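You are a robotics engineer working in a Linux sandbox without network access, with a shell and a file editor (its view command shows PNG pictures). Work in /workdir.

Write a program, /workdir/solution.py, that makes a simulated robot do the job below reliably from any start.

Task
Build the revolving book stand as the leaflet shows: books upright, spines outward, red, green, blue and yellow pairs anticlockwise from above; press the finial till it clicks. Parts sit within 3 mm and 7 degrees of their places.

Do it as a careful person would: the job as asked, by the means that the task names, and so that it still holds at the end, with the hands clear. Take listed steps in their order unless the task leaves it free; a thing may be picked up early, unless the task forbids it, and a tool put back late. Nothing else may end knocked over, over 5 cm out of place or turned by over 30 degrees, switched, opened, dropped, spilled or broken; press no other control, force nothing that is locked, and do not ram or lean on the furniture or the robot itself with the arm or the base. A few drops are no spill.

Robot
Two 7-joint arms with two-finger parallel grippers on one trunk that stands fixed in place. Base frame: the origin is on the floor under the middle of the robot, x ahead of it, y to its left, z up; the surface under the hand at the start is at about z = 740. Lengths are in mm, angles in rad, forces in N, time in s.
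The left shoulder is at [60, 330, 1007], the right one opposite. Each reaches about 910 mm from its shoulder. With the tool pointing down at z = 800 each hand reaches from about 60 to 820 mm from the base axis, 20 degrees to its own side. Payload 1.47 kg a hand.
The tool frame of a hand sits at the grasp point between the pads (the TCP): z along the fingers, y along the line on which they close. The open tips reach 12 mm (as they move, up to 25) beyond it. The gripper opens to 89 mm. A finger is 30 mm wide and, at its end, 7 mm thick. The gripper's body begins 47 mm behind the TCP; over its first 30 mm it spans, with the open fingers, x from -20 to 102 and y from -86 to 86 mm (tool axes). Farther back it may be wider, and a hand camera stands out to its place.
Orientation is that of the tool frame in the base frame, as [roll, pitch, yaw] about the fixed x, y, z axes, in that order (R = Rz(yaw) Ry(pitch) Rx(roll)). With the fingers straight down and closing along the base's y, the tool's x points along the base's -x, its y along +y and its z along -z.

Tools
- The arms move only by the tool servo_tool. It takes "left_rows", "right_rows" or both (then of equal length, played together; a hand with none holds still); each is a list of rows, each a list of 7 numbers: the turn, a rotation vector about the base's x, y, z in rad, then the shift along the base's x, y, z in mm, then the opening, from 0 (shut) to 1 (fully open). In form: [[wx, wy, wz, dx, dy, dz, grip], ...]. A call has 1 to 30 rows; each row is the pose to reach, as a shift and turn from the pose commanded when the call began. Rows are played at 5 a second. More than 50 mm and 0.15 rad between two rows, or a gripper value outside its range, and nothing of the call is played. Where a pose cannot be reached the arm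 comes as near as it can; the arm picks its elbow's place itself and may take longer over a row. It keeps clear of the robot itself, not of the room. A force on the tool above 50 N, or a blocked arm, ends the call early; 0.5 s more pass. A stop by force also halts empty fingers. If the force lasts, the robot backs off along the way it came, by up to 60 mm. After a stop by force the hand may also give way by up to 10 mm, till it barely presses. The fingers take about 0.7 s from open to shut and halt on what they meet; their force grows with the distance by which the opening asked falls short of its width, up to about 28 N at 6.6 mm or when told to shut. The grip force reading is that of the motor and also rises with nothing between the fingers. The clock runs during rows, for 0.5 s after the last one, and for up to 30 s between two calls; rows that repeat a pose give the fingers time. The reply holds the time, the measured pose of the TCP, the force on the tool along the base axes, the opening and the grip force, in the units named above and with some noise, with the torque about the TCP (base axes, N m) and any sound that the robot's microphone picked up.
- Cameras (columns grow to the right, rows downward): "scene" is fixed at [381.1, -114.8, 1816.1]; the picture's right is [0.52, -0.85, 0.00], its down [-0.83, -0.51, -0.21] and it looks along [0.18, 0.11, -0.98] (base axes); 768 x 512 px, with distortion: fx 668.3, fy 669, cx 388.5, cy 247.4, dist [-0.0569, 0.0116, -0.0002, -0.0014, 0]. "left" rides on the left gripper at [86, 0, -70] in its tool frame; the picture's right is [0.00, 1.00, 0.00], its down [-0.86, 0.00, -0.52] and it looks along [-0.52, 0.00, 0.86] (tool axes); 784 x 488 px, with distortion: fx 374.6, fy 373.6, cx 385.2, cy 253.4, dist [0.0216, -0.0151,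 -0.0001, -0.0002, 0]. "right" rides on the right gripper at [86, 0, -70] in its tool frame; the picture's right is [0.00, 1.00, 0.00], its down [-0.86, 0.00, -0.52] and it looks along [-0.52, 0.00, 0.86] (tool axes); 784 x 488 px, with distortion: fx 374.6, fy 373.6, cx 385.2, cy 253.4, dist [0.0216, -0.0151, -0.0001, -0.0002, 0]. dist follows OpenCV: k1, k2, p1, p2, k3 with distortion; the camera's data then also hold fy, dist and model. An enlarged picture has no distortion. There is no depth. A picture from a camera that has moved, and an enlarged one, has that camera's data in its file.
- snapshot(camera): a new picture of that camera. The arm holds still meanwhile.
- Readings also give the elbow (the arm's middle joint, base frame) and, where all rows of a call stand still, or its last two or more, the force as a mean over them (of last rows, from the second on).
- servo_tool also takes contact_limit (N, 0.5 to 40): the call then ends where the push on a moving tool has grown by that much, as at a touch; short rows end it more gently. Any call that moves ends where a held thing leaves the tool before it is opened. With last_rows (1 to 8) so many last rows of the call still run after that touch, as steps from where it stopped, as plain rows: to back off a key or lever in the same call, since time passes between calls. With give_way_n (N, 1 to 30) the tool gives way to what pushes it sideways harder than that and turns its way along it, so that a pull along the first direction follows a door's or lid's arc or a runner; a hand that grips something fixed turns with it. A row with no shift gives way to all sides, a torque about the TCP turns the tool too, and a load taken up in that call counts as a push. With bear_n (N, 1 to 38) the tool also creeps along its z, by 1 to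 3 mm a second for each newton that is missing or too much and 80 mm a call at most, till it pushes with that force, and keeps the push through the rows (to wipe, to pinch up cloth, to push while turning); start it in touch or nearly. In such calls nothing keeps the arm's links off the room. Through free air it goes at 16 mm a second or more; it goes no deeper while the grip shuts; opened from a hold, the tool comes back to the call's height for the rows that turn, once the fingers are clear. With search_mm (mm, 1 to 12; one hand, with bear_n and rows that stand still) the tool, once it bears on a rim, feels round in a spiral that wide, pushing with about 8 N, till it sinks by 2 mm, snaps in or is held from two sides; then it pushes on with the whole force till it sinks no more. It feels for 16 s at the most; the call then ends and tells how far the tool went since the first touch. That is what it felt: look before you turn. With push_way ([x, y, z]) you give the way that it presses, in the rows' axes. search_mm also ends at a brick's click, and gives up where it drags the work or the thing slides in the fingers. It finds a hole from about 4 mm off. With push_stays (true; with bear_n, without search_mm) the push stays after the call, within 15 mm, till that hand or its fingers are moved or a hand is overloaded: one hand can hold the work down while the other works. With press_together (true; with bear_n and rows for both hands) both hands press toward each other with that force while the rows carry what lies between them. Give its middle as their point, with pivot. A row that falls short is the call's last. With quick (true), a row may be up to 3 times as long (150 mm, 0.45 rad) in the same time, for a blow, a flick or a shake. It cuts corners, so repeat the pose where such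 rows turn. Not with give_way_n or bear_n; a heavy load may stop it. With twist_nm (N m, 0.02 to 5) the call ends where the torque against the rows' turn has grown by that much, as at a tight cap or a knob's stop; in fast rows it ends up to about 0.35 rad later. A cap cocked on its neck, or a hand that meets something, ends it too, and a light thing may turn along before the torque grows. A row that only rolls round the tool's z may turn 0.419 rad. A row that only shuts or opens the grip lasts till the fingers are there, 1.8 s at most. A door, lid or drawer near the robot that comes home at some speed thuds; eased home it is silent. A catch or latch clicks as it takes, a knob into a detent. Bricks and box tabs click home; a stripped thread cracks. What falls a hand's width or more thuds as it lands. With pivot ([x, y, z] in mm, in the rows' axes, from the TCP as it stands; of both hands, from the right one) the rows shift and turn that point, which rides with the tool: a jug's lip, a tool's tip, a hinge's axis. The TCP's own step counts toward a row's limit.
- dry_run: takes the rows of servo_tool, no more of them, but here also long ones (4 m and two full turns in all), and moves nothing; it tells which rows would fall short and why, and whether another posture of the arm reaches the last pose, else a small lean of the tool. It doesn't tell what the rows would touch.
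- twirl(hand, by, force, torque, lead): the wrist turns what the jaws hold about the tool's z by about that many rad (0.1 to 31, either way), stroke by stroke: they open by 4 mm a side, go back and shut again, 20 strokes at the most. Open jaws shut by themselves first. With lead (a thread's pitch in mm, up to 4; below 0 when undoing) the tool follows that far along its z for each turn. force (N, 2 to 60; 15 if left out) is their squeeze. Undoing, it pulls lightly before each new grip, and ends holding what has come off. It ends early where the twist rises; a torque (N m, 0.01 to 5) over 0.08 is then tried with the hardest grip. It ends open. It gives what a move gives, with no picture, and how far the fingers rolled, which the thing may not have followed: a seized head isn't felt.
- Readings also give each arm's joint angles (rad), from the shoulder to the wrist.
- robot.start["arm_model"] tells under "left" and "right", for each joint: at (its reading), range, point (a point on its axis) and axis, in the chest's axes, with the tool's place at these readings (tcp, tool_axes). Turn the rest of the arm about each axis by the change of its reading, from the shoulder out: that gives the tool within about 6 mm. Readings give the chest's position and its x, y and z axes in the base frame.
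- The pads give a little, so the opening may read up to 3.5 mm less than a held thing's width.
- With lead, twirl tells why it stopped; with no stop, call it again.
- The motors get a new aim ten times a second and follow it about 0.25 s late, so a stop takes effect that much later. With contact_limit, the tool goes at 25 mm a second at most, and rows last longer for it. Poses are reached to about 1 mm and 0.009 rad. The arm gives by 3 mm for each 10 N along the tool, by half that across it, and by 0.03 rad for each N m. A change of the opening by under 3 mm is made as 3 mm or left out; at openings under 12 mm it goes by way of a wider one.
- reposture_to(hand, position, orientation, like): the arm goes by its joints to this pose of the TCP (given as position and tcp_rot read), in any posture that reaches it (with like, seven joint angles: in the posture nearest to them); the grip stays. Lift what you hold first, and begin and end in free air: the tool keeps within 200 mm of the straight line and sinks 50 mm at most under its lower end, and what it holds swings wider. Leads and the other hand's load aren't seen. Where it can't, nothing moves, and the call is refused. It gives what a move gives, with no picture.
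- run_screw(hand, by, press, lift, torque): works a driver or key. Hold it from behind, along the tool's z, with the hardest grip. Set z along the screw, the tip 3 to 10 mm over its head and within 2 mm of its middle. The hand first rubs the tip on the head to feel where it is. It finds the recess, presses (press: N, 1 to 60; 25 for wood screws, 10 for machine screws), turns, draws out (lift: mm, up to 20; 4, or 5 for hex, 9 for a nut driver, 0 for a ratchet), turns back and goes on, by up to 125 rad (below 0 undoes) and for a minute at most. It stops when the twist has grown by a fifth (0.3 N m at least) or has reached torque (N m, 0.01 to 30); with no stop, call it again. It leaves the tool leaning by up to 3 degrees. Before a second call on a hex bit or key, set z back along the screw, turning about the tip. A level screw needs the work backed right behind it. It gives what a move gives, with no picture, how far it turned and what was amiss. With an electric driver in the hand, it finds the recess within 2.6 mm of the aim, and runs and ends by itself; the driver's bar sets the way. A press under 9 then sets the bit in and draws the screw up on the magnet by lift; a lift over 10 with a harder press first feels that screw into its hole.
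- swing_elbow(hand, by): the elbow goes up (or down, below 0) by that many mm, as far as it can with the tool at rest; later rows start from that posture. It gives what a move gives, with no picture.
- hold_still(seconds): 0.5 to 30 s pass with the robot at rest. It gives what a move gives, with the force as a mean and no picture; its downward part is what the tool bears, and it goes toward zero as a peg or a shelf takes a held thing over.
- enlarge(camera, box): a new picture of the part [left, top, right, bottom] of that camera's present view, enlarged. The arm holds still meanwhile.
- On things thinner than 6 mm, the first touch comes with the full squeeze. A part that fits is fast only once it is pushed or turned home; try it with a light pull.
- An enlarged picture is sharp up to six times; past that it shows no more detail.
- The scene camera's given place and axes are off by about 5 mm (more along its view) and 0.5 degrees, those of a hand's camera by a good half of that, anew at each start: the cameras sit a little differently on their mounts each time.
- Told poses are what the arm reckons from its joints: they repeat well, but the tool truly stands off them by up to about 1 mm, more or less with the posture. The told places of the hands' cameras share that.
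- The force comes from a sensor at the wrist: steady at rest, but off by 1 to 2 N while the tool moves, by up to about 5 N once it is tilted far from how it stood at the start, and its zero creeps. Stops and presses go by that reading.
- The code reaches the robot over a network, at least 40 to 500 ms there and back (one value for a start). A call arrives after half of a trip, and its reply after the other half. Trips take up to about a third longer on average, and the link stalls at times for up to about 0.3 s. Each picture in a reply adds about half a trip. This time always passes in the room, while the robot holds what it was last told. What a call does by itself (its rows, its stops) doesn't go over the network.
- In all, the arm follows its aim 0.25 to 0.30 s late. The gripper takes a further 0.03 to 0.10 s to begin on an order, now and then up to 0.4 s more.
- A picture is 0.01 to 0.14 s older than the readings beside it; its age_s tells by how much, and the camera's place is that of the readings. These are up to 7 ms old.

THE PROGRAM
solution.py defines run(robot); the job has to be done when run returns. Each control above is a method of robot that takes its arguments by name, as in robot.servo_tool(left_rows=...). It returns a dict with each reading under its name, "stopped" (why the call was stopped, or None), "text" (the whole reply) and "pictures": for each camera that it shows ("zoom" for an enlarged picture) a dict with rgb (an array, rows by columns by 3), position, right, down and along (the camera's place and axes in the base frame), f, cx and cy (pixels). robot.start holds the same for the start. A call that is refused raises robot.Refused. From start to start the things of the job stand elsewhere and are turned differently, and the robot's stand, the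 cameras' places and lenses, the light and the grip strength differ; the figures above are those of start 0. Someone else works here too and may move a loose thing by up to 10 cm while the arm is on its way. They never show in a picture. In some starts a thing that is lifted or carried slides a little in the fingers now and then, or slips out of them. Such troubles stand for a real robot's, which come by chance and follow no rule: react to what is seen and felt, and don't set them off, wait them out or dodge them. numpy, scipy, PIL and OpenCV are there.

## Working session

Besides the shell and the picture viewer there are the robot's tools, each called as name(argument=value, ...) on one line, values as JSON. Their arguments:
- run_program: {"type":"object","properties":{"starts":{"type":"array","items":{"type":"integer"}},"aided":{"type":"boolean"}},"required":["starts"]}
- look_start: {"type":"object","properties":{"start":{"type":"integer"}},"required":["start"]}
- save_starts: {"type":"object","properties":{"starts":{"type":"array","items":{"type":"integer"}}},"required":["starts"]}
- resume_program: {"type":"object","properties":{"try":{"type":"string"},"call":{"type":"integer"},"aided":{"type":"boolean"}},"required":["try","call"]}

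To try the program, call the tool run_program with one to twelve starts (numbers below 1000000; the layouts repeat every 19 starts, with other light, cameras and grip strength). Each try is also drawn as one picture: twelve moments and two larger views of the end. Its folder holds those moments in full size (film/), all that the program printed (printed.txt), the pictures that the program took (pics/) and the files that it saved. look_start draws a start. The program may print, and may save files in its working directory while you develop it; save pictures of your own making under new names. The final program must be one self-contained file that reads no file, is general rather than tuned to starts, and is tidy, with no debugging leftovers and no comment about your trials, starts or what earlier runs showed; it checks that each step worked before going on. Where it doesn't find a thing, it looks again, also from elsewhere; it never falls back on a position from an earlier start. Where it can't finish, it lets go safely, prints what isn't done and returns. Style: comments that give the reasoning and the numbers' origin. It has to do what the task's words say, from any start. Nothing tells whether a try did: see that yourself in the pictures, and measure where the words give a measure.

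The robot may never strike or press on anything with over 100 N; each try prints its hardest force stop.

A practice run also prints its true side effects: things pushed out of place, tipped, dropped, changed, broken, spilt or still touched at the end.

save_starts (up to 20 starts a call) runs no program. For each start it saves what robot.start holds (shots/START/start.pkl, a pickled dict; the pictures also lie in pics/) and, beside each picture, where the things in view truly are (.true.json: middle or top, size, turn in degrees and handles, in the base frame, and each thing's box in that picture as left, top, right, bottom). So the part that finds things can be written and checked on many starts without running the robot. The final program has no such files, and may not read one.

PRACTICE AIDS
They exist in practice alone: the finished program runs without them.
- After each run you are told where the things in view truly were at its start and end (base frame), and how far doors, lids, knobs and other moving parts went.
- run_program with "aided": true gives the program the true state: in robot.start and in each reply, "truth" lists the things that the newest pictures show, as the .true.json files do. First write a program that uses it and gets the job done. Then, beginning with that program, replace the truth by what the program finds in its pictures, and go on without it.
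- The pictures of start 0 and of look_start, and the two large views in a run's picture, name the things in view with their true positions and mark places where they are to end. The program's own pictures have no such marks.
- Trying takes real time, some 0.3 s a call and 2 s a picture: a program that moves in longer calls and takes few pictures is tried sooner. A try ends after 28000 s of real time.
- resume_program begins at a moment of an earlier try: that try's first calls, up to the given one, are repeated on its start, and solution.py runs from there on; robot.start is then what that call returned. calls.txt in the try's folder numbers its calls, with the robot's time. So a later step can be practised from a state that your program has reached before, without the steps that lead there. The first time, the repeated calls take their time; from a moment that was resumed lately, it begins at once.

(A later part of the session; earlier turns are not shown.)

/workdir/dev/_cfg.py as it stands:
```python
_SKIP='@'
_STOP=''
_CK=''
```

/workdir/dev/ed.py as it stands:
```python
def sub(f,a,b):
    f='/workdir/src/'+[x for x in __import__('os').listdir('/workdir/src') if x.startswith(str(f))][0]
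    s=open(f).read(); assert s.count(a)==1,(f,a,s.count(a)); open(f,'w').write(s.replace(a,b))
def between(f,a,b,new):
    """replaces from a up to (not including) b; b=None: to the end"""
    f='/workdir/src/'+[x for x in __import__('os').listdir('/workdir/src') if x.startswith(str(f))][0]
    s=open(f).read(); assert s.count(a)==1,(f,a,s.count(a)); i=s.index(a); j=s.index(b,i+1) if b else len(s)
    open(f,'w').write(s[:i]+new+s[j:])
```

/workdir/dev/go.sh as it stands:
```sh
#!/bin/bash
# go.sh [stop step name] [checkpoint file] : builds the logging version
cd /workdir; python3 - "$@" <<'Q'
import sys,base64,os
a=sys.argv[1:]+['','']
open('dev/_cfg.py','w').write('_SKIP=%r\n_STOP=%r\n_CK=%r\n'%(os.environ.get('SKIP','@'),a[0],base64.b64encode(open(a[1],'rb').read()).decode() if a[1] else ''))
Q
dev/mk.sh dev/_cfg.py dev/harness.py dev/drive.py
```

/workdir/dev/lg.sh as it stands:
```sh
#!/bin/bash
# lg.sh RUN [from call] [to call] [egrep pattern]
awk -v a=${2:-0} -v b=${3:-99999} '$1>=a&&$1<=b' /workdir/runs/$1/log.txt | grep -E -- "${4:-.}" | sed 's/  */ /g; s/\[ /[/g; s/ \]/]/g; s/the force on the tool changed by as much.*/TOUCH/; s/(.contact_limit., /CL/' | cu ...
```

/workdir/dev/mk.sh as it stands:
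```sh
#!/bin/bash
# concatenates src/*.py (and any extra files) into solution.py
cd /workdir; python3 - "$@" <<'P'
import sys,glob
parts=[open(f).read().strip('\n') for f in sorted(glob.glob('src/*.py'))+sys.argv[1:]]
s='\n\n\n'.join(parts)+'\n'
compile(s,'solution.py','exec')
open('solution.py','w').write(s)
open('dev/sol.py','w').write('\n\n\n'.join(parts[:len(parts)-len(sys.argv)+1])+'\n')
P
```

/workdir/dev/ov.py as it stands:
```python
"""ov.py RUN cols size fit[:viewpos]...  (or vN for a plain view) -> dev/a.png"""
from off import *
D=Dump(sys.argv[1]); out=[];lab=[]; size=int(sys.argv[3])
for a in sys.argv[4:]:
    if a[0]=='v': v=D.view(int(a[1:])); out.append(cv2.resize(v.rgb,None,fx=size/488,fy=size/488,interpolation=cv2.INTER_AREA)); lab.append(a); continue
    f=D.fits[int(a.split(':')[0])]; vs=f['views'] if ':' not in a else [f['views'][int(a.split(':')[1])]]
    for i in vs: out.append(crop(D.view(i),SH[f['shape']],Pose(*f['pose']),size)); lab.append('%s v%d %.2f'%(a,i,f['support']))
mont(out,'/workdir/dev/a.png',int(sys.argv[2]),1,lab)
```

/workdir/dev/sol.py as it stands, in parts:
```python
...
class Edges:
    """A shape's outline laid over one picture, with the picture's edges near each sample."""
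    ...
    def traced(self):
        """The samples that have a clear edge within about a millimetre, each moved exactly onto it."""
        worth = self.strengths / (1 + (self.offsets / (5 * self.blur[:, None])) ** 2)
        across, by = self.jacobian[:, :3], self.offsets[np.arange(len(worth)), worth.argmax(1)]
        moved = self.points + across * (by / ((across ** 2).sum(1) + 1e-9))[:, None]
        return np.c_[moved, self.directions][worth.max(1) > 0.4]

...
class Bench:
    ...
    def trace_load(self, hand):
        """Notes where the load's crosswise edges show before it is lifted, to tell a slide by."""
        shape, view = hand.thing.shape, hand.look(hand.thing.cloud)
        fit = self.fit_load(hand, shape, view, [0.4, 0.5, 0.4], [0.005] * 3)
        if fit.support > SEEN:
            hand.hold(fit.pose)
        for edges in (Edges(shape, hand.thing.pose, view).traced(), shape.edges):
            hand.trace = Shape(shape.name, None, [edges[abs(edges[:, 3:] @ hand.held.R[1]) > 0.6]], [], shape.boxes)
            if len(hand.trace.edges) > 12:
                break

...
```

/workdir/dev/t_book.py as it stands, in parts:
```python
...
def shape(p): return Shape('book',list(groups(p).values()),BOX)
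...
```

```bash
cd /workdir && W=200 dev/lg.sh 039_start129 478 493 '.' ; echo; W=200 dev/lg.sh 039_start129 725 732 '.'; echo;  W=200 dev/lg.sh 039_start129 938 948 '.'
```

```text
478 728 . r ser 17 [133.3 109.2 25.7] -> [585.3, -162.5, 975.7] F [-1.0, -0.7, -0.6] o 12.90 j357 [0.77 0.47 1.23] 
479 729 . r swi 1 [0 0 0] -> [585.9, -161.8, 976.0] F [-1.0, -0.4, -0.8] o 12.90 j357 [0.6 0.56 1.18] 
480 730 . r ser 2 [0.1 -0. -38.] -> [586.0, -162.5, 937.9] F [-1.0, -0.8, -0.4] o 12.90 j357 [0.58 0.55 1.13] 
481 730 fit#123 post [20] s=0.28 [579.55 -140.84 882.71] yaw -73.17 lean [0.1 0.07] step [-0. 0. 0.02] [0. 0. -0.]
481 730 fit#124 post [20] s=0.48 [579.12 -139.5 871.8] yaw -73.17 lean [-0.22 1.12] step [-2.24 0. -10.72] [-0. -1.1 -0.]
481 730 fit#125 post [20] s=0.38 [580.74 -144.83 872.89] yaw -73.18 lean [-1.91 6.75] step [-1.65 0. -4.54] [-0. -0.52 -0.]
481 730 fit#126 post [20] s=0.15 [580.18 -142.92 880.3] yaw -73.17 lean [-0.75 2.88] step [-0.04 0. -0.02] [0. -0. -0.]
481 730 fit#127 post [20] s=0.48 [581.45 -147.15 872.2] yaw -73.18 lean [-3.68 12.67] step [-3.75 0. -1.1] [-0. -1.63 -0.]
481 730 fit#128 post [20] s=0.43 [581.61 -147.1 872.2] yaw -73.16 lean [-3.82 12.63] step [-0. 0.04 0.] [0.15 0. -0.01]
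481 730 SEE_LOAD post n 50 moved [12.17 -0.17 2.31] [0.09 13.18 -0.11]
482 730 fit#129 lower deck [21] s=0.92 [520.61 -68.54 765.96] yaw -5.44 lean [0.11 -0.06] step [-0.48 1.07 0.05] [0.01 0.06 0.13]
483 732 . r ser 5 [8.1 -13.5 -79.1] -> [593.5, -176.0, 857.9] F [-1.2, -0.7, -0.7] o 12.90 j357 [0.56 0.62 0.95] 
484 732 fit#130 post [22] s=0.28 [584.95 -146.91 798.2] yaw -72.89 lean [0.09 -0.02] step [-0.01 0. 0.03] [-0. -0.01 -0.]
484 732 fit#131 post [22] s=0.32 [583.7 -142.82 800.67] yaw -72.89 lean [0.04 0.14] step [-4.44 0. 2.54] [-0. -0.17 -0.]
484 732 fit#132 post [22] s=0.10 [586.09 -150.63 795.34] yaw -72.88 lean [-1.05 3.67] step [0.37 -0. -0.3] [0. 0.08 0.]
484 732 fit#133 post [22] s=0.20 [586.37 -151.54 794.84] yaw -72.88 lean [-1.73 5.88] step [-0.72 0. 0.61] [-0. -0.13 -0.]
484 732 fit#134 post [22] s=0.34 [585.27 -147.94 798.16] yaw -72.89 lean [-0.15 0.73] step [0.36 0. 0.58] [-0. 0.14 -0.]
484 732 fit#135 post [22] s=0.38 [585.09 -146.87 798.2] yaw -72.90 lean [-0.01 -0.05] step [0. 0.04 0.] [0.1 0. -0.01]
484 732 SEE_LOAD post n 50 moved [-0.03 -0.14 -0.01] [0.06 0.01 -0.09]
485 732 fit#136 lower deck [23] s=0.73 [520.57 -68.51 766.63] yaw -5.29 lean [0.15 -0.08] step [-0. 0.02 0.67] [0.01 0.05 0.16]
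486 734 . r ser 2 [-5.5 7.3 -14.3] -> [588.5, -168.5, 844.6] F [-1.1, -0.5, -0.5] o 12.90 j357 [0.56 0.63 0.93] 
486 734 SETTLE [-0.38 -0.1 0.18] yaw -0.04 lean [0.19 0.19]
487 736 . r ser 6 [0. 0. -7.2] CL4) -> [588.6, -168.6, 837.0] F [-1.0, -0.8, -0.4] o 12.90 j357 [0.56 0.62 0.93] 
488 738 . r ser 6 [0. 0. -7.6] CL4) -> [588.6, -168.6, 830.0] F [-1.3, -0.8, 0.3] o 12.90 j357 [0.55 0.62 0.92] 
488 738 LOWER post None [579.22 -139. 769.96] 773.38
489 739 . r ser 1 [0. 0. 0.] -> [588.6, -168.6, 829.8] F [-1.2, -0.7, -0.7] o 22.80 j357 [0.55 0.62 0.92] {'heard': 'thud'}
490 740 . r ser 5 [0. 0. 158.6] -> [589.0, -168.4, 988.9] F [-1.4, -1.0, -0.5] o 22.80 j357 [0.64 0.68 1.11] 
491 740 fit#137 post [24] s=0.00 [579.32 -139.23 773.38] yaw -72.79 lean [0.15 -0.08] step [0. 0. 0.] [0. 0. 0.]
492 742 . r ser 3 [-43. -13.3 0.3] -> [545.7, -182.0, 988.1] F [-1.3, -0.7, -0.5] o 22.80 j357 [0.64 0.73 1.03] 
493 742 fit#138 post [25] s=0.11 [579.06 -139.4 774.04] yaw -72.79 lean [1.12 0.49] step [-0.13 0.63 0.66] [-1.09 -0.25 -0.]
493 742 PRINT post 4, attempt 2: the post does not sit in its place

725 1151 . r ser 2 [-6.4 7.3 -15.1] -> [591.0, -165.3, 843.3] F [-1.0, -1.0, -0.7] o 12.90 j357 [0.35 0.74 0.87] 
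725 1151 SETTLE [0.36 -0.1 0.17] yaw -0.26 lean [-0.03 -0.09]
726 1153 . r ser 6 [0. 0. -7.2] CL4) -> [591.3, -164.9, 836.1] F [-1.3, -1.1, -1.0] o 12.90 j357 [0.35 0.74 0.86] 
727 1155 . r ser 6 [0. 0. -8.] CL4) -> [591.6, -164.6, 831.0] F [-1.0, -0.6, 0.7] o 12.90 j357 [0.35 0.74 0.86] {'stopped': "stopped in row 6 (right hand): TOUCH
727 1155 LOWER post None [582.42 -136.59 771.87] 772.97
728 1156 . r ser 1 [0. 0. 0.] -> [591.5, -164.7, 830.9] F [-1.2, -0.9, -0.4] o 22.80 j357 [0.35 0.74 0.86] {'heard': 'thud'}
729 1158 . r ser 5 [0. 0. 157.7] -> [591.3, -164.8, 989.1] F [-0.8, -1.0, -0.7] o 22.80 j357 [0.38 0.78 1.06] 
730 1158 fit#451 post [78] s=0.00 [581.91 -136.94 772.97] yaw -70.92 lean [0.12 -0.1] step [0. 0. 0.] [0. 0. 0.]
731 1159 . r ser 3 [-42.5 -14.7 0.6] -> [548.8, -179.8, 989.4] F [-1.1, -0.8, -0.7] o 22.80 j357 [0.37 0.81 0.98] 
732 1159 fit#452 post [79] s=0.10 [581.16 -137.12 773.78] yaw -70.92 lean [2.03 0.54] step [-0.06 0.95 0.78] [-2.01 0.02 -0.]
732 1159 PRINT post 4, attempt 6: the post does not sit in its place

938 1524 fit#714 post [125] s=0.69 [582.18 -137.41 882.86] yaw 131.95 lean [-0.08 -0.08] step [0.01 -0. 0.] [0. 0.01 -0.]
938 1524 fit#715 post [125] s=0.69 [582.16 -137.39 882.78] yaw 131.95 lean [-0.1 -0.06] step [0.05 -0. -0.08] [0. 0.04 -0.]
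938 1524 fit#716 post [125] s=0.24 [589.03 -145.05 873.42] yaw 131.98 lean [-7.06 7.69] step [-1.83 -0. -0.53] [0. -0.33 -0.]
938 1524 fit#717 post [125] s=0.24 [588.92 -144.93 873.59] yaw 131.98 lean [-6.95 7.57] step [-1.82 -0. -0.5] [0. -0.32 -0.]
938 1524 fit#718 post [125] s=0.72 [582.16 -137.39 882.16] yaw 131.95 lean [-0.29 0.15] step [0.27 -0. -0.08] [0. -0.4 -0.]
938 1524 fit#719 post [125] s=0.66 [582.14 -137.44 882.86] yaw 131.95 lean [-0.07 -0.07] step [0. 0.03 -0.] [0.02 -0. 0.]
938 1524 SEE_LOAD post n 29 moved [0. -0.05 -0.] [0.01 -0.01 0.02]
939 1524 fit#720 lower deck [126] s=0.98 [520.31 -68.29 765.98] yaw -3.02 lean [0.08 -0.1] step [-0.55 0.43 -0.09] [0.09 0.17 0.06]
940 1526 . r ser 5 [5.9 -6.3 -84.3] -> [604.7, -161.1, 851.2] F [-0.7, -1.6, -0.7] o 12.90 j357 [0.31 0.55 -2.24] 
941 1526 fit#721 post [127] s=0.76 [588.66 -143.39 798.28] yaw 131.98 lean [-0.13 -0.07] step [-0. -0. 0.01] [0. 0.02 -0.]
941 1526 fit#722 post [127] s=0.69 [588.65 -143.38 798.21] yaw 131.98 lean [-0.15 -0.04] step [0.03 -0. -0.07] [0. 0.05 -0.]
941 1526 fit#723 post [127] s=0.28 [591.46 -146.52 786.97] yaw 132.01 lean [-4.84 5.18] step [1.79 -0. -1.82] [-0. -3.74 -0.]
941 1526 fit#724 post [127] s=0.41 [592.04 -147.16 792.35] yaw 132.00 lean [-3.82 4.03] step [-0.63 -0. -0.46] [0. -0.77 -0.]
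941 1526 fit#725 post [127] s=0.66 [588.69 -143.43 797.58] yaw 131.98 lean [-0.35 0.18] step [0.21 -0. -0.08] [0. -0.36 -0.]
941 1526 fit#726 post [127] s=0.63 [588.64 -143.41 798.29] yaw 131.98 lean [-0.07 -0.01] step [0. -0.03 -0.] [0.08 -0. -0.01]
941 1526 SEE_LOAD post n 29 moved [-0. -0.03 -0.02] [0.03 -0.02 0.07]
942 1526 fit#727 lower deck [128] s=0.89 [520.49 -68.74 765.74] yaw -2.99 lean [-0.01 -0.12] step [0.13 -0.45 -0.24] [0.02 -0.09 0.03]
943 1528 . r ser 2 [-6.2 6.4 -15.] -> [597.9, -154.8, 836.9] F [-0.6, -1.3, -0.8] o 12.90 j357 [0.31 0.55 -2.27] 
943 1528 SETTLE [0.29 0.16 0.23] yaw 0.02 lean [0.16 -0.07]
944 1530 . r ser 6 [0. 0. -7.2] CL4) -> [598.1, -155.1, 829.5] F [-0.7, -1.7, -0.9] o 12.90 j357 [0.31 0.55 -2.28] 
945 1532 . r ser 6 [0. 0. -7.8] CL4) -> [598.7, -154.7, 824.9] F [-0.8, -1.1, 0.1] o 12.90 j357 [0.31 0.54 -2.28] {'stopped': "stopped in row 6 (right hand): TOUCH
945 1532 LOWER post None [582.43 -136.77 771.89] 772.61
946 1533 . r ser 1 [0. 0. 0.] -> [598.6, -154.8, 824.8] F [-0.8, -1.5, -0.9] o 22.80 j357 [0.31 0.54 -2.28] 
947 1534 . r ser 4 [0. 0. 120.5] -> [598.3, -155.5, 946.1] F [-0.5, -1.7, -1.3] o 22.80 j357 [0.37 0.58 -2.13] 
948 1534 fit#728 post [129] s=0.76 [581.65 -136.2 772.89] yaw 132.01 lean [0.14 -0.2] step [0.74 -0.35 0.28] [0.06 -0.16 -0.]
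948 1534 STEP red book 1
```

```bash
cd /workdir && W=200 dev/lg.sh 039_start129 463 477 '.' ; W=200 dev/lg.sh 039_start129 380 950 'SEE_LOAD'; cd dev;  export OMP_NUM_THREADS=1 OPENBLAS_NUM_THREADS=1; python ov.py 039_start129 3 500 122 123 124 127 128 135
```

```text
463 703 DRY 4 [0.2 -0.7 -0. -13.1 -4.1 -29.4 0.3] every row is in reach
463 703 PICK post [412.19 -283.15 754.7] yaw 15.59 lean [74.41 15.59] up [-1. 0. 0.] bottom 748.00 grasp [452.64 -271.86 777.86] yaw -164.41 lean [41.04 10.56] w 13.40 room 15.00 cost 8.98 set -0.82
464 705 . r ser 5 [0. 0. 138.7] -> [465.7, -268.2, 946.0] F [-0.3, -0.2, -0.4] o 22.10 j357 [0.22 0.05 -0.17] 
465 707 . r ser 7 [-13.1 -4. 3.6] -> [453.0, -272.0, 949.3] F [-1.0, 0.0, 0.0] o 22.10 j357 [-0.05 0.52 -0.57] 
466 708 . r swi 1 [0 0 0] -> [453.2, -271.8, 949.3] F [-0.9, -0.1, 0.0] o 22.10 j357 [-0.05 0.52 -0.57] 
467 712 . r ser 20 [-0. -0. -99.8] CL5) -> [452.8, -272.0, 849.0] F [-1.2, -0.3, 0.0] o 22.10 j357 [-1.27 0.02 -0.29] 
468 715 . r ser 10 [-0. -0. -49.8] CL5) -> [452.8, -271.5, 799.5] F [-1.1, -0.2, 0.3] o 22.10 j357 [-2.1 0.21 -0.57] 
469 716 . r ser 5 [-0. -0. -22.1] CL5) -> [453.1, -271.3, 777.6] F [-0.9, 0.0, 0.1] o 22.10 j357 [-2.23 0.2 -0.63] 
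470 718 . r ser 1 [0. 0. 0.] -> [452.9, -271.2, 777.5] F [-0.7, 0.0, 0.4] o 12.90 j357 [-2.23 0.2 -0.63] 
471 718 fit#122 post [19] s=0.61 [505.94 -256.22 754.87] yaw 15.68 lean [-74.32 -15.68] step [0.05 0.05 0.42] [-0.08 0.01 -0.01]
472 719 . r ser 2 [0. 0. 4.] -> [452.8, -271.5, 781.5] F [-0.7, -0.1, 0.3] o 12.90 j357 [-2.21 0.2 -0.62] 
473 720 . r ser 2 [0. 0. 8.] -> [452.8, -271.3, 789.4] F [-1.0, 0.1, -0.4] o 12.90 j357 [-2.17 0.2 -0.6] 
474 721 . r ser 3 [0. 0. 15.9] -> [453.0, -271.4, 805.5] F [-1.0, 0.1, 0.2] o 12.90 j357 [-2.08 0.19 -0.53] 
475 721 DRY 8 [0.8 1.5 -1.2 133.3 109.2 22.3 0.] every row is in reach
476 723 . r ser 5 [0. 0. 144.9] -> [452.3, -271.7, 950.2] F [-1.1, 0.0, -0.1] o 12.90 j357 [-0.07 0.5 -0.55] 
477 724 . r swi 1 [0 0 0] -> [452.4, -271.7, 949.8] F [-1.1, 0.1, 0.0] o 12.90 j357 [-0.07 0.5 -0.55] 
481 730 SEE_LOAD post n 50 moved [12.17 -0.17 2.31] [0.09 13.18 -0.11]
484 732 SEE_LOAD post n 50 moved [-0.03 -0.14 -0.01] [0.06 0.01 -0.09]
556 853 SEE_LOAD post n 50 moved [13.46 -0.38 -0.45] [0.11 13.01 -0.04]
559 855 SEE_LOAD post n 50 moved [-0.07 -0.81 -0.04] [0.32 -0.01 -0.43]
649 1012 SEE_LOAD post n 50 moved [13.89 -0.55 1.4] [0.24 12.92 -0.23]
652 1014 SEE_LOAD post n 50 moved [0.05 0.15 0.01] [-0.04 0.01 0.03]
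720 1147 SEE_LOAD post n 50 moved [12.53 0.04 0.39] [-0.02 13.35 0.03]
723 1150 SEE_LOAD post n 50 moved [0.02 -1.13 -0.03] [0.42 -0. -0.51]
795 1274 SEE_LOAD post n 50 moved [12.62 -1.06 1.89] [0.46 13.58 -0.41]
798 1276 SEE_LOAD post n 50 moved [0.05 -0.46 0.02] [0.22 0.01 -0.33]
886 1443 SEE_LOAD post n 50 moved [12.62 -0.75 1.17] [0.27 13.55 -0.17]
889 1445 SEE_LOAD post n 50 moved [0.1 -0.44 0.06] [0.2 0.01 -0.28]
938 1524 SEE_LOAD post n 29 moved [0. -0.05 -0.] [0.01 -0.01 0.02]
941 1526 SEE_LOAD post n 29 moved [-0. -0.03 -0.02] [0.03 -0.02 0.07]
```

View /workdir/dev/a.png

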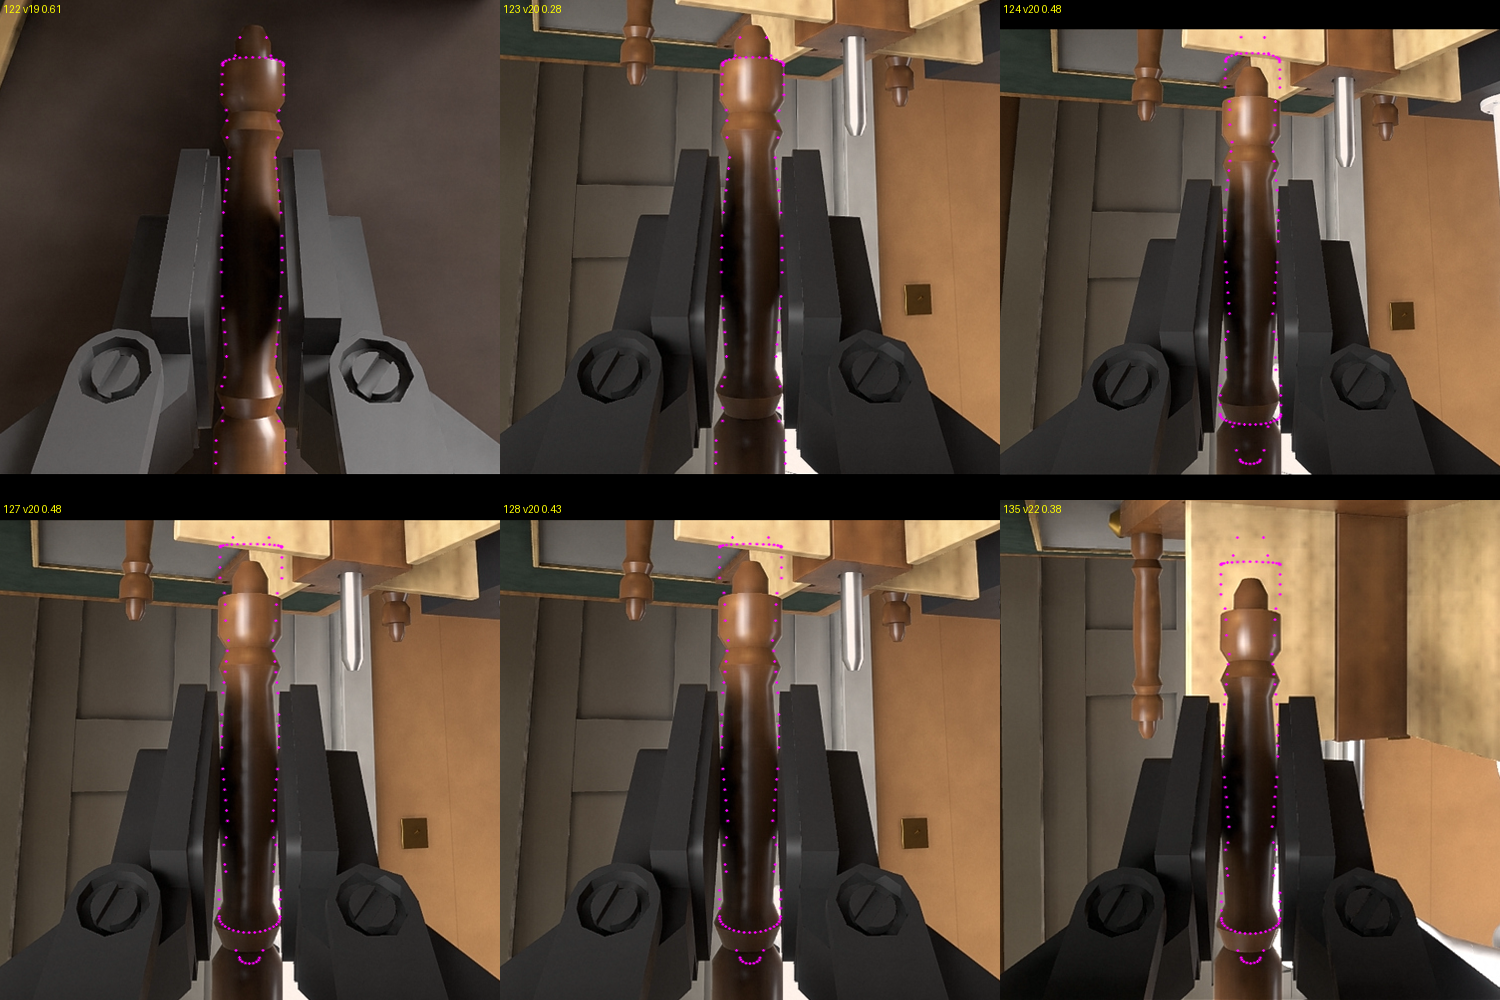

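```bash
cd /workdir && sed -n 126,228p src/14_view.py; cat dev/t_load.py dev/mk_loads.py dev/f_load.py; ls -la /workdir/*.pkl /workdir/*/*.pkl 2>/dev/null | head
```

```text
class Edges:
    """A shape's outline laid over one picture, with the picture's edges near each sample."""

    def __init__(self, shape, pose, view, spread=0, about=(0, 0, 0), screens=()):
        samples = shape.outline(pose.inverse()(view.camera.p))
        screens = [*screens, *(load for load in view.load if load.shape.name != shape.name)]
        samples = samples[view.sees(pose(samples[:, :3]), screens)]
        self.view, self.points, self.directions = view, samples[:, :3], samples[:, 3:]
        self.pixels = view.project(pose(self.points))
        along = view.project(pose(self.points + 0.05 * self.directions)) - self.pixels
        self.normals = np.c_[-along[:, 1], along[:, 0]] / (np.hypot(*along.T)[:, None] + 1e-12)
        self.jacobian = np.stack([self.shift(nudged(pose, 1e-3 * axis, about)) * 1e3
                                  for axis in np.eye(6)], axis=1)
        # An edge is good to about 0.7 pixels, and the models to about 0.2 mm.
        self.blur = np.full(len(samples), np.hypot(0.7, 0.2 * view.K[0, 0] / norm(pose.p - view.camera.p)))
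        self.offsets = self.strengths = np.zeros((0, 6))
        if len(samples):
            reach = np.linalg.norm(self.jacobian * spread, axis=1).max() * 2.5 + 7 * self.blur[0]
            self.offsets, self.strengths = view.edges_across(self.pixels, self.normals, min(int(reach), 120))

    def evidence(self):
        """How many samples lie on a strong edge. Faint edges are everywhere, and count little."""
        return (self.strengths ** 2 / (1 + (self.offsets / (2.5 * self.blur[:, None])) ** 2)).max(1).sum()

    def traced(self):
        """The samples that have a clear edge within about a millimetre, each moved exactly onto it."""
        worth = self.strengths / (1 + (self.offsets / (5 * self.blur[:, None])) ** 2)
        across, by = self.jacobian[:, :3], self.offsets[np.arange(len(worth)), worth.argmax(1)]
        moved = self.points + across * (by / ((across ** 2).sum(1) + 1e-9))[:, None]
        return np.c_[moved, self.directions][worth.max(1) > 0.4]

    def shift(self, pose):
        return ((self.view.project(pose(self.points)) - self.pixels) * self.normals).sum(1)


class Fit:
    """The pose near `guess` at which a shape's outline lies best on the pictures' edges.

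    `spread` tells how far off the guess may be (three shifts, three turns, in the shape's axes).
    A cloud of trial poses that shrinks round the best one gets past stray edges; least squares
    then finish. `met` tells which samples of the visible outline lie on an edge, and `support`
    their share: under 0.35 where the thing is not, 0.45 to 0.98 where it is."""

    DICE = np.random.default_rng(0)

    def __init__(self, shape, guess, views, spread, about=(0, 0, 0), screens=(), start=np.zeros(6)):
        spread, about = np.maximum(spread, 1e-6), np.array(about, float)
        self.step, self.support, self.stretch = start.copy(), 0.0, 0.0
        self.pose = nudged(guess, self.step, about)
        for share, slack in [(1, 1), (0.6, 1), (0.35, 1), (0.2, 1), (0.1, 1), (0, 3), (0, 2), (0, 1), (0, 1)]:
            self.edges = [Edges(shape, self.pose, view, share * spread, about, screens) for view in views]
            J, blur, offsets, strengths = (np.concatenate([getattr(e, name) for e in self.edges])
                                           for name in ("jacobian", "blur", "offsets", "strengths"))
            if len(J) < 4:
                return
            if share:
                trials = np.vstack([np.zeros(6), self.DICE.normal(size=(500, 6))]) * share * spread
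                width = np.hypot(blur, 0.3 * share * np.linalg.norm(J * spread, axis=1))
                moved = (trials @ J.T / width).astype(np.float32)
                near = np.zeros_like(moved)
                for offset, strength in zip(np.float32(offsets.T / width), np.float32(strengths.T)):
                    near = np.maximum(near, strength / (1 + (moved - offset) ** 2))
                self.step += trials[np.argmax(near.mean(1) - 0.002 * (((self.step + trials) / spread) ** 2).sum(1))]
            else:
                weights = strengths / (1 + (offsets / (slack * blur[:, None])) ** 2) ** 2
                self.matched = offsets[np.arange(len(J)), weights.argmax(1)]
                self.weight = weights.max(1) / blur ** 2
                normal = J.T @ (J * self.weight[:, None]) + np.diag(spread ** -2.0)
                self.step += np.linalg.solve(normal, J.T @ (self.weight * self.matched) - self.step / spread ** 2)
            self.pose = nudged(guess, self.step, about)
        self.met = ((abs(offsets) < 1.5 * blur[:, None]) & (strengths > 0.25)).any(1)
        self.support, self.stretch = float(self.met.sum() / max(len(J), 25)), ((self.step / spread) ** 2).sum()


def best_fit(shape, guess, views, spread, about=(0, 0, 0), screens=()):
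    """A fit can settle on a parallel edge, so a doubtful one is tried again from where it ended."""
    best = Fit(shape, guess, views, spread, about, screens)
    for _ in range(3):
        if best.support > 0.9:
            break
        best = max(best, Fit(shape, guess, views, spread, about, screens, best.step), key=lambda f: f.support)
    return best


def calibrate(hand, fits, level):
    """Finds how the camera sits on its mount: only with the right mount do views of the deck
    from several headings and places agree. Returns the deck's pose and the misfit in pixels."""
    deck = upright(at_height(np.mean([fit.pose.p for fit in fits], axis=0), level), fits[0].pose.yaw)

    def misses(x):
        hand.mount = nudged(Pose(), x[:6])
        return np.concatenate([(fit.edges[0].shift(nudged(deck, x[6:])) - fit.matched) * np.sqrt(fit.weight)
                               for fit in fits])

    # The mount is told to 3 mm and 0.3 degrees; the deck lies level at a known height.
    spread = np.array([3, 3, 3, 0.005, 0.005, 0.005, 9, 9, 0.05, 0.001, 0.001, 0.1])
    x = np.zeros(12)
    for _ in range(4):
        miss = misses(x)
        J = np.stack([(misses(x + 1e-4 * axis) - miss) * 1e4 for axis in np.eye(12)], axis=1)
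        x -= np.linalg.solve(J.T @ J + np.diag(spread ** -2.0), J.T @ miss + x / spread ** 2)
    return nudged(deck, x[6:]), float(np.sqrt(np.mean(misses(x) ** 2)))
from off import *
G=pickle.load(open('/tmp/loads.pkl','rb'))
def play(g,verbose=False):
    h=FH(); h.__class__=Hand; h.mount=Pose(*g['mount']); h.balance=g['balance']; b=Job.__new__(Job); out=[]
    for k,e in enumerate(g['views'][:4]):
        h.opening=e['opening']
        if not k: h.pose=Pose(*e['tool']); h.thing=Thing(SH[e['load'][0]],Pose(),g['name'].split()[0] if 'book' in g['name'] else None); h.hold(Pose(*e['load'][1:]))
        h.note(Pose(*e['tool'])); h.look=lambda p=None: View(dict(e['pic'],rgb=cv2.imdecode(e['jpg'],1)),h)
        try: (b.see_load if k else b.trace_load)(h)
        except Trouble: print('TROUBLE',end=' ')
        if not k: h0=h.held
        out.append(np.r_[(h.held(h.thing.shape.middle)-h0(h.thing.shape.middle))[[0,2]],np.degrees(turn_vector(h.held.R@h0.R.T))[1]])
    return out,len(h.trace.edges)

def one(i):
    out,n=play(G[i]); return out,n
if __name__=='__main__':
  from multiprocessing import Pool
  t0=time.time(); I=[int(a) for a in sys.argv[1:]] or [i for i,g in enumerate(G) if 'deck' not in g['name'] and 'ring' not in g['name'] or i in(369,373)]
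  R=dict(zip(I,Pool(2).map(one,I,4))); pickle.dump(R,open('/tmp/load_res.pkl','wb')); E={}
  for i in I:
    g=G[i]; out,n=R[i]; v0=g['views'][0]; T=[(v['true']-v0['true'])[[0,2]] for v in g['views'][:4]]
    T=[t if np.isfinite(t[0]) else (v['est']-v0['est'])[[0,2]] for t,v in zip(T,g['views'])]
    if sys.argv[1:] or any(abs(t[1]-o[1])>1.9 or (abs(o).max()>1 and abs(t-o[:2]).max()>1.25) for t,o in zip(T,out)):
        print(i,g['run'][:3]+g['run'][9:],g['name'],n,'err0 %.1f,%.1f'%tuple((v0['true']-v0['est'])[[0,2]]),' | '.join('%s%s%.1f,%.1f e%.1f,%.1f,%.1f'%('*'*v['touched'],'t?'[int(np.isnan(v['true'][0]+v0['true'][0]))],*t,*o) for v,t,o in list(zip(g['views'],T,out))[1:]))
  print(time.time()-t0)
"""collects every grip (trace view + later see_load views, with truth) into /tmp/loads.pkl"""
from off import *
import re,os
G=[]
for d in sorted(sum((glob.glob('/workdir/runs/%s_*'%a) for a in sys.argv[1:]),[])):
    D=Dump(os.path.basename(d)); g=None; last=None; touched=False
    for l in open(d+'/log.txt'):
        if ' PICK ' in l: g=None; want=True; touched=False; name=l.split('PICK ')[1].split(' [')[0]
        m=re.search(r'fit#(\d+) ',l)
        if m:
            last=int(m.group(1)); f=D.fits[last]
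            if g is None and len(f['views'])==1 and D.views[f['views'][0]]['load']:
                v=D.views[f['views'][0]]
                g=dict(run=os.path.basename(d),name=name,mount=D.d['mount'][v['side']],balance=D.d['balance'][v['side']],views=[dict(v,n=f['views'][0],fit=f['pose'],touched=False)]); G.append(g)
        if ' LOWER ' in l: touched=True
        if 'SEE_LOAD' in l and g and len(g['views'])<5:
            f=D.fits[last]; g['views'].append(dict(D.views[f['views'][0]],n=f['views'][0],fit=f['pose'],touched=touched))
G=[g for g in G if len(g['views'])>1]
for g in G:
    sh=SH[g['views'][0]['load'][0]]
    for v in g['views']:
        T=Pose(*v['tool']); m=Pose(*v['fit'])(sh.middle); v['est']=T.inverse()(m)
        c=[np.array(t['centre'],float) for t in v['truth'] or [] if sh.name in t['name'] and 'centre' in t and 'board' not in t['name']]
        c=min(c,key=lambda c:norm(c-m)) if c else None
        v['true']=T.inverse()(c) if c is not None and norm(c-m)<20 else np.full(3,np.nan); v['truth']=None
pickle.dump(G,open('/tmp/loads.pkl','wb')); print(len(G))
for i,g in enumerate(G):
    v0=g['views'][0]
    if any(np.nanmax(abs(np.r_[0,v['true']-v0['true'],v['est']-v0['est']]))>1.5 for v in g['views']):
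        print(i,g['run'][:3]+g['run'][9:],g['name'],' | '.join('%st%.1f,%.1f e%.1f,%.1f'%('*'*v['touched'],*(v['true']-v0['true'])[[0,2]],*(v['est']-v0['est'])[[0,2]]) for v in g['views'][1:4]))
from t_load import *
def sides(v,px,n,d):
    at=np.float32(np.stack([px-d*n,px+d*n],-2)); return cv2.remap(v.smooth,at[...,0].reshape(len(at),-1),at[...,1].reshape(len(at),-1),cv2.INTER_LINEAR,borderMode=cv2.BORDER_REPLICATE).reshape(at.shape[:-1]+(3,))
R=[]
for i,g in enumerate(G):
    v0=g['views'][0]; sh=SH[v0['load'][0]]
    if sh not in(BOOK,POST,PARTITION) or any(np.nanmax(abs(np.r_[0,v['true']-v0['true'],v['est']-v0['est']]))>1.4 for v in g['views'][:3]): continue
    h=FH(); h.mount=Pose(*g['mount']); h.balance=g['balance']; held=Pose(*v0['tool']).inverse()@Pose(*v0['fit'])
    for k,e in enumerate(g['views'][:3]):
        h.pose=Pose(*e['tool']); h.opening=e['opening']; v=View(dict(e['pic'],rgb=cv2.imdecode(e['jpg'],1)),h)
        if not k:
            ed=Edges(sh,h.pose@held,v).traced(); tr=Shape(sh.name,None,[ed[abs(ed[:,3:]@held.R[1])>.6]],[],sh.boxes)
            E0=Edges(tr,h.pose@held,v)
            if len(E0.points)<5: break
            S0=sides(v,E0.pixels,E0.normals,3); s0=(E0.strengths*(abs(E0.offsets)<1)).max(1); continue
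        E=Edges(tr,h.pose@held,v)
        if len(E.points)!=len(E0.points): continue
        for shift in (0,-20,20,-40):
            o,s=v.edges_across(E.pixels+shift*E.normals,E.normals,9)
            S=sides(v,E.pixels[:,None]+(o+shift)[...,None]*E.normals[:,None],E.normals[:,None],3)
            for a in range(len(o)):
                for b in range(6):
                    if s[a,b]>0: R.append([[BOOK,POST,PARTITION].index(sh),abs(o[a,b]+shift)/E.blur[0],s0[a],s[a,b],*S0[a].ravel(),*S[a,b].ravel(),E.blur[0]])
np.save('/tmp/feat.npy',np.array(R))
-rw-r--r-- 1 agent agent 2898 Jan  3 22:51 /workdir/dev/postcases.pkl
```

```bash
cd /workdir/dev && export OMP_NUM_THREADS=1 OPENBLAS_NUM_THREADS=1 && python - <<'E'
from ed import *
sub(30,'''        for edges in (Edges(shape, hand.thing.pose, view).traced(), shape.edges):
''','''        seen = Edges(shape, hand.thing.pose, view)
        for edges in (seen.traced(), np.c_[seen.points, seen.directions]):
''')
E
./mk.sh; cd ..; cat runs/03[148]_*/log.txt | grep SEE_LOAD | sed 's/.*SEE_LOAD //; s/ moved.*//; s/.* book/book/' | sort | uniq -c | sort -k2,2 -k1,1nr | awk '$1>8' | tr '\n' ';' | sed 's/  */ /g'; cd dev; echo; python mk_loads.py 039 | cut -c1-150; python t_load.py $(seq 0 8) | cut -c1-150
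```

```text
 96 book n 25; 57 book n 51; 36 book n 46; 33 book n 30; 30 book n 31; 27 book n 32; 27 book n 49; 24 book n 24; 21 book n 28; 15 book n 27; 15 book n 34; 15 book n 45; 12 book n 15; 12 book n 16; 12 book n 17; 12 book n 18; 12 book n 19; 12 book n 26; 12 book n 50; 9 book n 20; 9 book n 21; 9 book n 23; 9 book n 33; 9 book n 41; 9 book n 48; 82 partition n 32; 49 partition n 20; 49 partition n 21; 48 partition n 19; 26 partition n 18; 15 partition n 17; 10 partition n 22; 24 post n 25; 22 post n 24; 18 post n 23; 18 post n 27; 18 post n 28; 14 post n 20; 14 post n 21; 14 post n 26; 12 post n 18;
9
0 039129 post tnan,nan e5.5,11.4 | tnan,nan e5.5,11.4
1 039129 post tnan,nan e6.8,8.4 | tnan,nan e6.8,8.4
2 039129 post tnan,nan e7.3,10.3 | tnan,nan e7.4,10.3
3 039129 post tnan,nan e5.8,9.6 | tnan,nan e5.8,9.6
4 039129 post tnan,nan e5.8,11.3 | tnan,nan e5.9,11.3
5 039129 post tnan,nan e5.8,10.5 | tnan,nan e5.9,10.6
0 039129 post 13 err0 nan,nan ?5.5,11.4 e-0.0,0.0,0.0 | ?5.5,11.4 e-0.1,0.0,0.0
1 039129 post 13 err0 nan,nan ?6.8,8.4 e0.5,0.3,0.0 | ?6.8,8.4 e0.6,0.4,0.1
2 039129 post 13 err0 nan,nan ?7.3,10.3 e-0.1,-0.0,0.0 | ?7.4,10.3 e-0.1,-0.0,0.0
3 039129 post 13 err0 nan,nan ?5.8,9.6 e0.9,1.3,2.0 | ?5.8,9.6 e0.9,1.4,2.0
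4 039129 post 13 err0 nan,nan ?5.8,11.3 e-0.0,0.0,0.0 | ?5.9,11.3 e-0.1,0.0,0.0
5 039129 post 13 err0 nan,nan ?5.8,10.5 e-0.1,-0.0,-0.0 | ?5.9,10.6 e-0.1,0.0,0.0
6 039129 post 28 err0 nan,nan ?0.0,0.0 e0.0,0.0,-0.0 | ?0.0,0.0 e0.0,0.0,-0.0
7 039129 red book 40 err0 nan,nan ?-0.1,0.0 e-0.1,0.0,0.1 | ?-0.2,0.0 e-0.2,0.0,0.1 | *?-0.2,0.1 e-0.2,0.1,0.1
8 039129 red book 29 err0 nan,nan ?0.0,0.0 e0.0,0.0,0.1 | ?0.0,0.0 e0.0,0.0,0.0 | *?-0.0,0.0 e-0.0,0.0,0.0
3.1875524520874023
```

```bash
cd /workdir && export OMP_NUM_THREADS=1 OPENBLAS_NUM_THREADS=1; for r in runs/0[123][0-8]_*; do [ -f $r/log.txt ] && grep -E "PICK post|PRINT.*post|STEP" $r/log.txt | awk -v r=$(basename $r) '/PICK post/ && $NF!="0.00" && $NF!="-0.00" && $(NF-1)=="set" {s=$1" set "$NF; getline; print r,s,"->",substr($0,1,80)}'; done | tail -30; cd dev; timeout 500 python mk_loads.py 038 | cut -c1-150
```

```text
022_start66 344 set -0.82 -> 375 607 STEP red book 1
027_start87 487 set 1.12 -> 522 813 STEP red book 1
031_start113 492 set -0.82 -> 520 934 STEP red book 1
031_start122 421 set 1.12 -> 448 661 STEP red book 1
034_start124 382 set 0.43 -> 405 609 STEP red book 1
038_start131 439 set 0.03 -> 466 853 STEP red book 1
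038_start133 851 set 1.05 -> 860 1417 PRINT blue book 1, attempt 6: the post slipped out of the fingers
038_start133 897 set -0.82 -> 902 1480 PRINT blue book 1, attempt 7: the fingers met something on their way to
038_start133 960 set -0.82 -> 1036 1684 PRINT Not done: blue book 1, blue book 2, yellow book 1, yellow book 2
208
41 038128 lower deck tnan,nan e-0.0,3.5
45 038128 partition tnan,nan e0.0,6.4 | tnan,nan e-0.0,6.4
52 038128 green book tnan,nan e-1.0,1.6 | tnan,nan e-1.0,1.7 | *tnan,nan e-0.9,1.7
62 038129 partition tnan,nan e-1.7,4.8 | tnan,nan e-1.7,4.7
65 038129 partition tnan,nan e0.0,4.1 | tnan,nan e0.0,4.1
67 038129 post tnan,nan e-0.0,4.2 | tnan,nan e-0.0,4.2
74 038130 partition tnan,nan e-0.2,3.9 | tnan,nan e-0.3,4.0
101 038131 green book tnan,nan e-0.8,1.7 | tnan,nan e-0.8,1.7 | *tnan,nan e-0.7,1.6
169 038135 partition tnan,nan e0.1,-0.1 | tnan,nan e-0.2,1.1 | *tnan,nan e1.0,3.6
170 038135 partition tnan,nan e2.3,14.7 | tnan,nan e2.5,14.8 | *tnan,nan e-0.3,20.9
191 038136 partition tnan,nan e-0.1,3.2 | tnan,nan e-0.1,3.1
206 038136 top deck tnan,nan e-0.3,4.9 | *tnan,nan e-0.3,4.9 | *tnan,nan e-0.4,4.8
```

```bash
cd /workdir/dev && export OMP_NUM_THREADS=1 OPENBLAS_NUM_THREADS=1; timeout 550 python t_load.py | cut -c1-170; cd ..; W=200 dev/lg.sh 038_start135 395 424 'PICK|PRINT|RESTOCK|LOWER|SETTLE|stopped' | cut -c1-260;  W=200 dev/lg.sh 038_start135 416 423 'fit#' | tail -3
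```

```text
170 038135 partition 24 err0 nan,nan ?2.3,14.7 e-0.6,17.0,3.0 | ?2.5,14.8 e-0.6,17.0,3.0 | *?-0.3,20.9 e-1.4,28.8,3.0
56.72569012641907
395 488 SETTLE [0.25 -0.15 -0.21] yaw 0.18 lean [-0.14 0.15]
396 489 . l ser 5 [0. 0. -6.8] CL7) -> [480.0, -0.5, 874.6] F [-0.5, 2.2, 0.2] o 4.80 j357 [-0.5 0.22 2.62] {'stopped': "stopped in row 5 (left hand): TOUCH
396 489 LOWER partition None [481.59 -2.9 781.98] 771.89
398 490 PRINT partition 3, attempt 1: the partition does not go into the deck
403 502 SETTLE [-0.28 0.18 -0.23] yaw 0.17 lean [0.2 -0.08]
405 505 . l ser 2 [0. 0. -9.3] CL6) -> [349.9, 149.9, 857.6] F [-0.4, 0.1, 0.2] o 4.80 j357 [-0.63 -0.21 2.27] {'stopped': "stopped in row 2 (left hand): TOUCH
405 505 LOWER partition None [349.08 147. 764.92] 753.06
418 522 RESTOCK missing [] 3 post [350. -174. 751.] 0; post [338. -230. 751.] 0; post [314. -339. 751.] -0; post [326. -284. 750.] 0; blue book [522. -208. 747.] 165; yellow book [377. -238. 749.] -83
423 535 PICK partition [348.01 145.79 769.97] yaw 89.73 lean [-0. 0.] up [-0. -0. 1.] bottom 770.07 grasp [348.01 145.79 857.58] yaw 89.73 lean [0. -0.] w 5.00 room 15.00 cost 0.00 set 0.00
418 522 fit#402 lower deck [97, 98, 99, 100] s=0.06 [490.87 -46.68 765.94] yaw -20.65 lean [-0.31 0.24] step [0.07 -0.3 -0.15] [-0.06 -0.03 -0.73]
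420 533 fit#403 partition [101] s=0.56 [348.23 145.6 764.59] yaw 90.09 lean [-0.2 0.88] step [-0.86 1.14 -0.35] [-0.37 0.68 -0.21]
423 535 fit#404 partition [102] s=0.64 [348.51 147.53 765.32] yaw 89.74 lean [-0.65 1.04] step [2.04 0.06 0.77] [-0.45 0.16 -0.37]
```

```bash
cd /workdir/dev && export OMP_NUM_THREADS=1 OPENBLAS_NUM_THREADS=1; python ov.py 038_start135 3 520 181 182 183
```

```text
(no output)
```

View /workdir/dev/a.png

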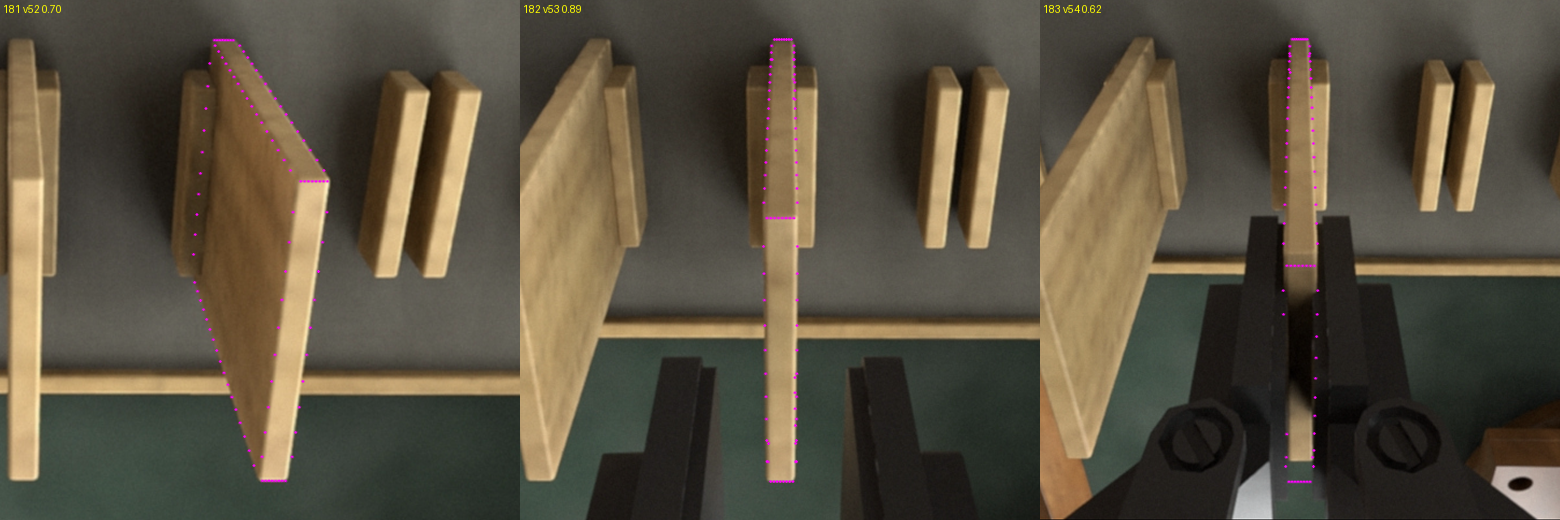

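```bash
cd /workdir && cp -r src keep/src_040 && dev/go.sh && rm -f runs/01[346]_*/dump.pkl runs/020_*/dump.pkl; df -h /workdir | tail -1
```

```text
/dev/vda        252G   14G   68G  17% /
```

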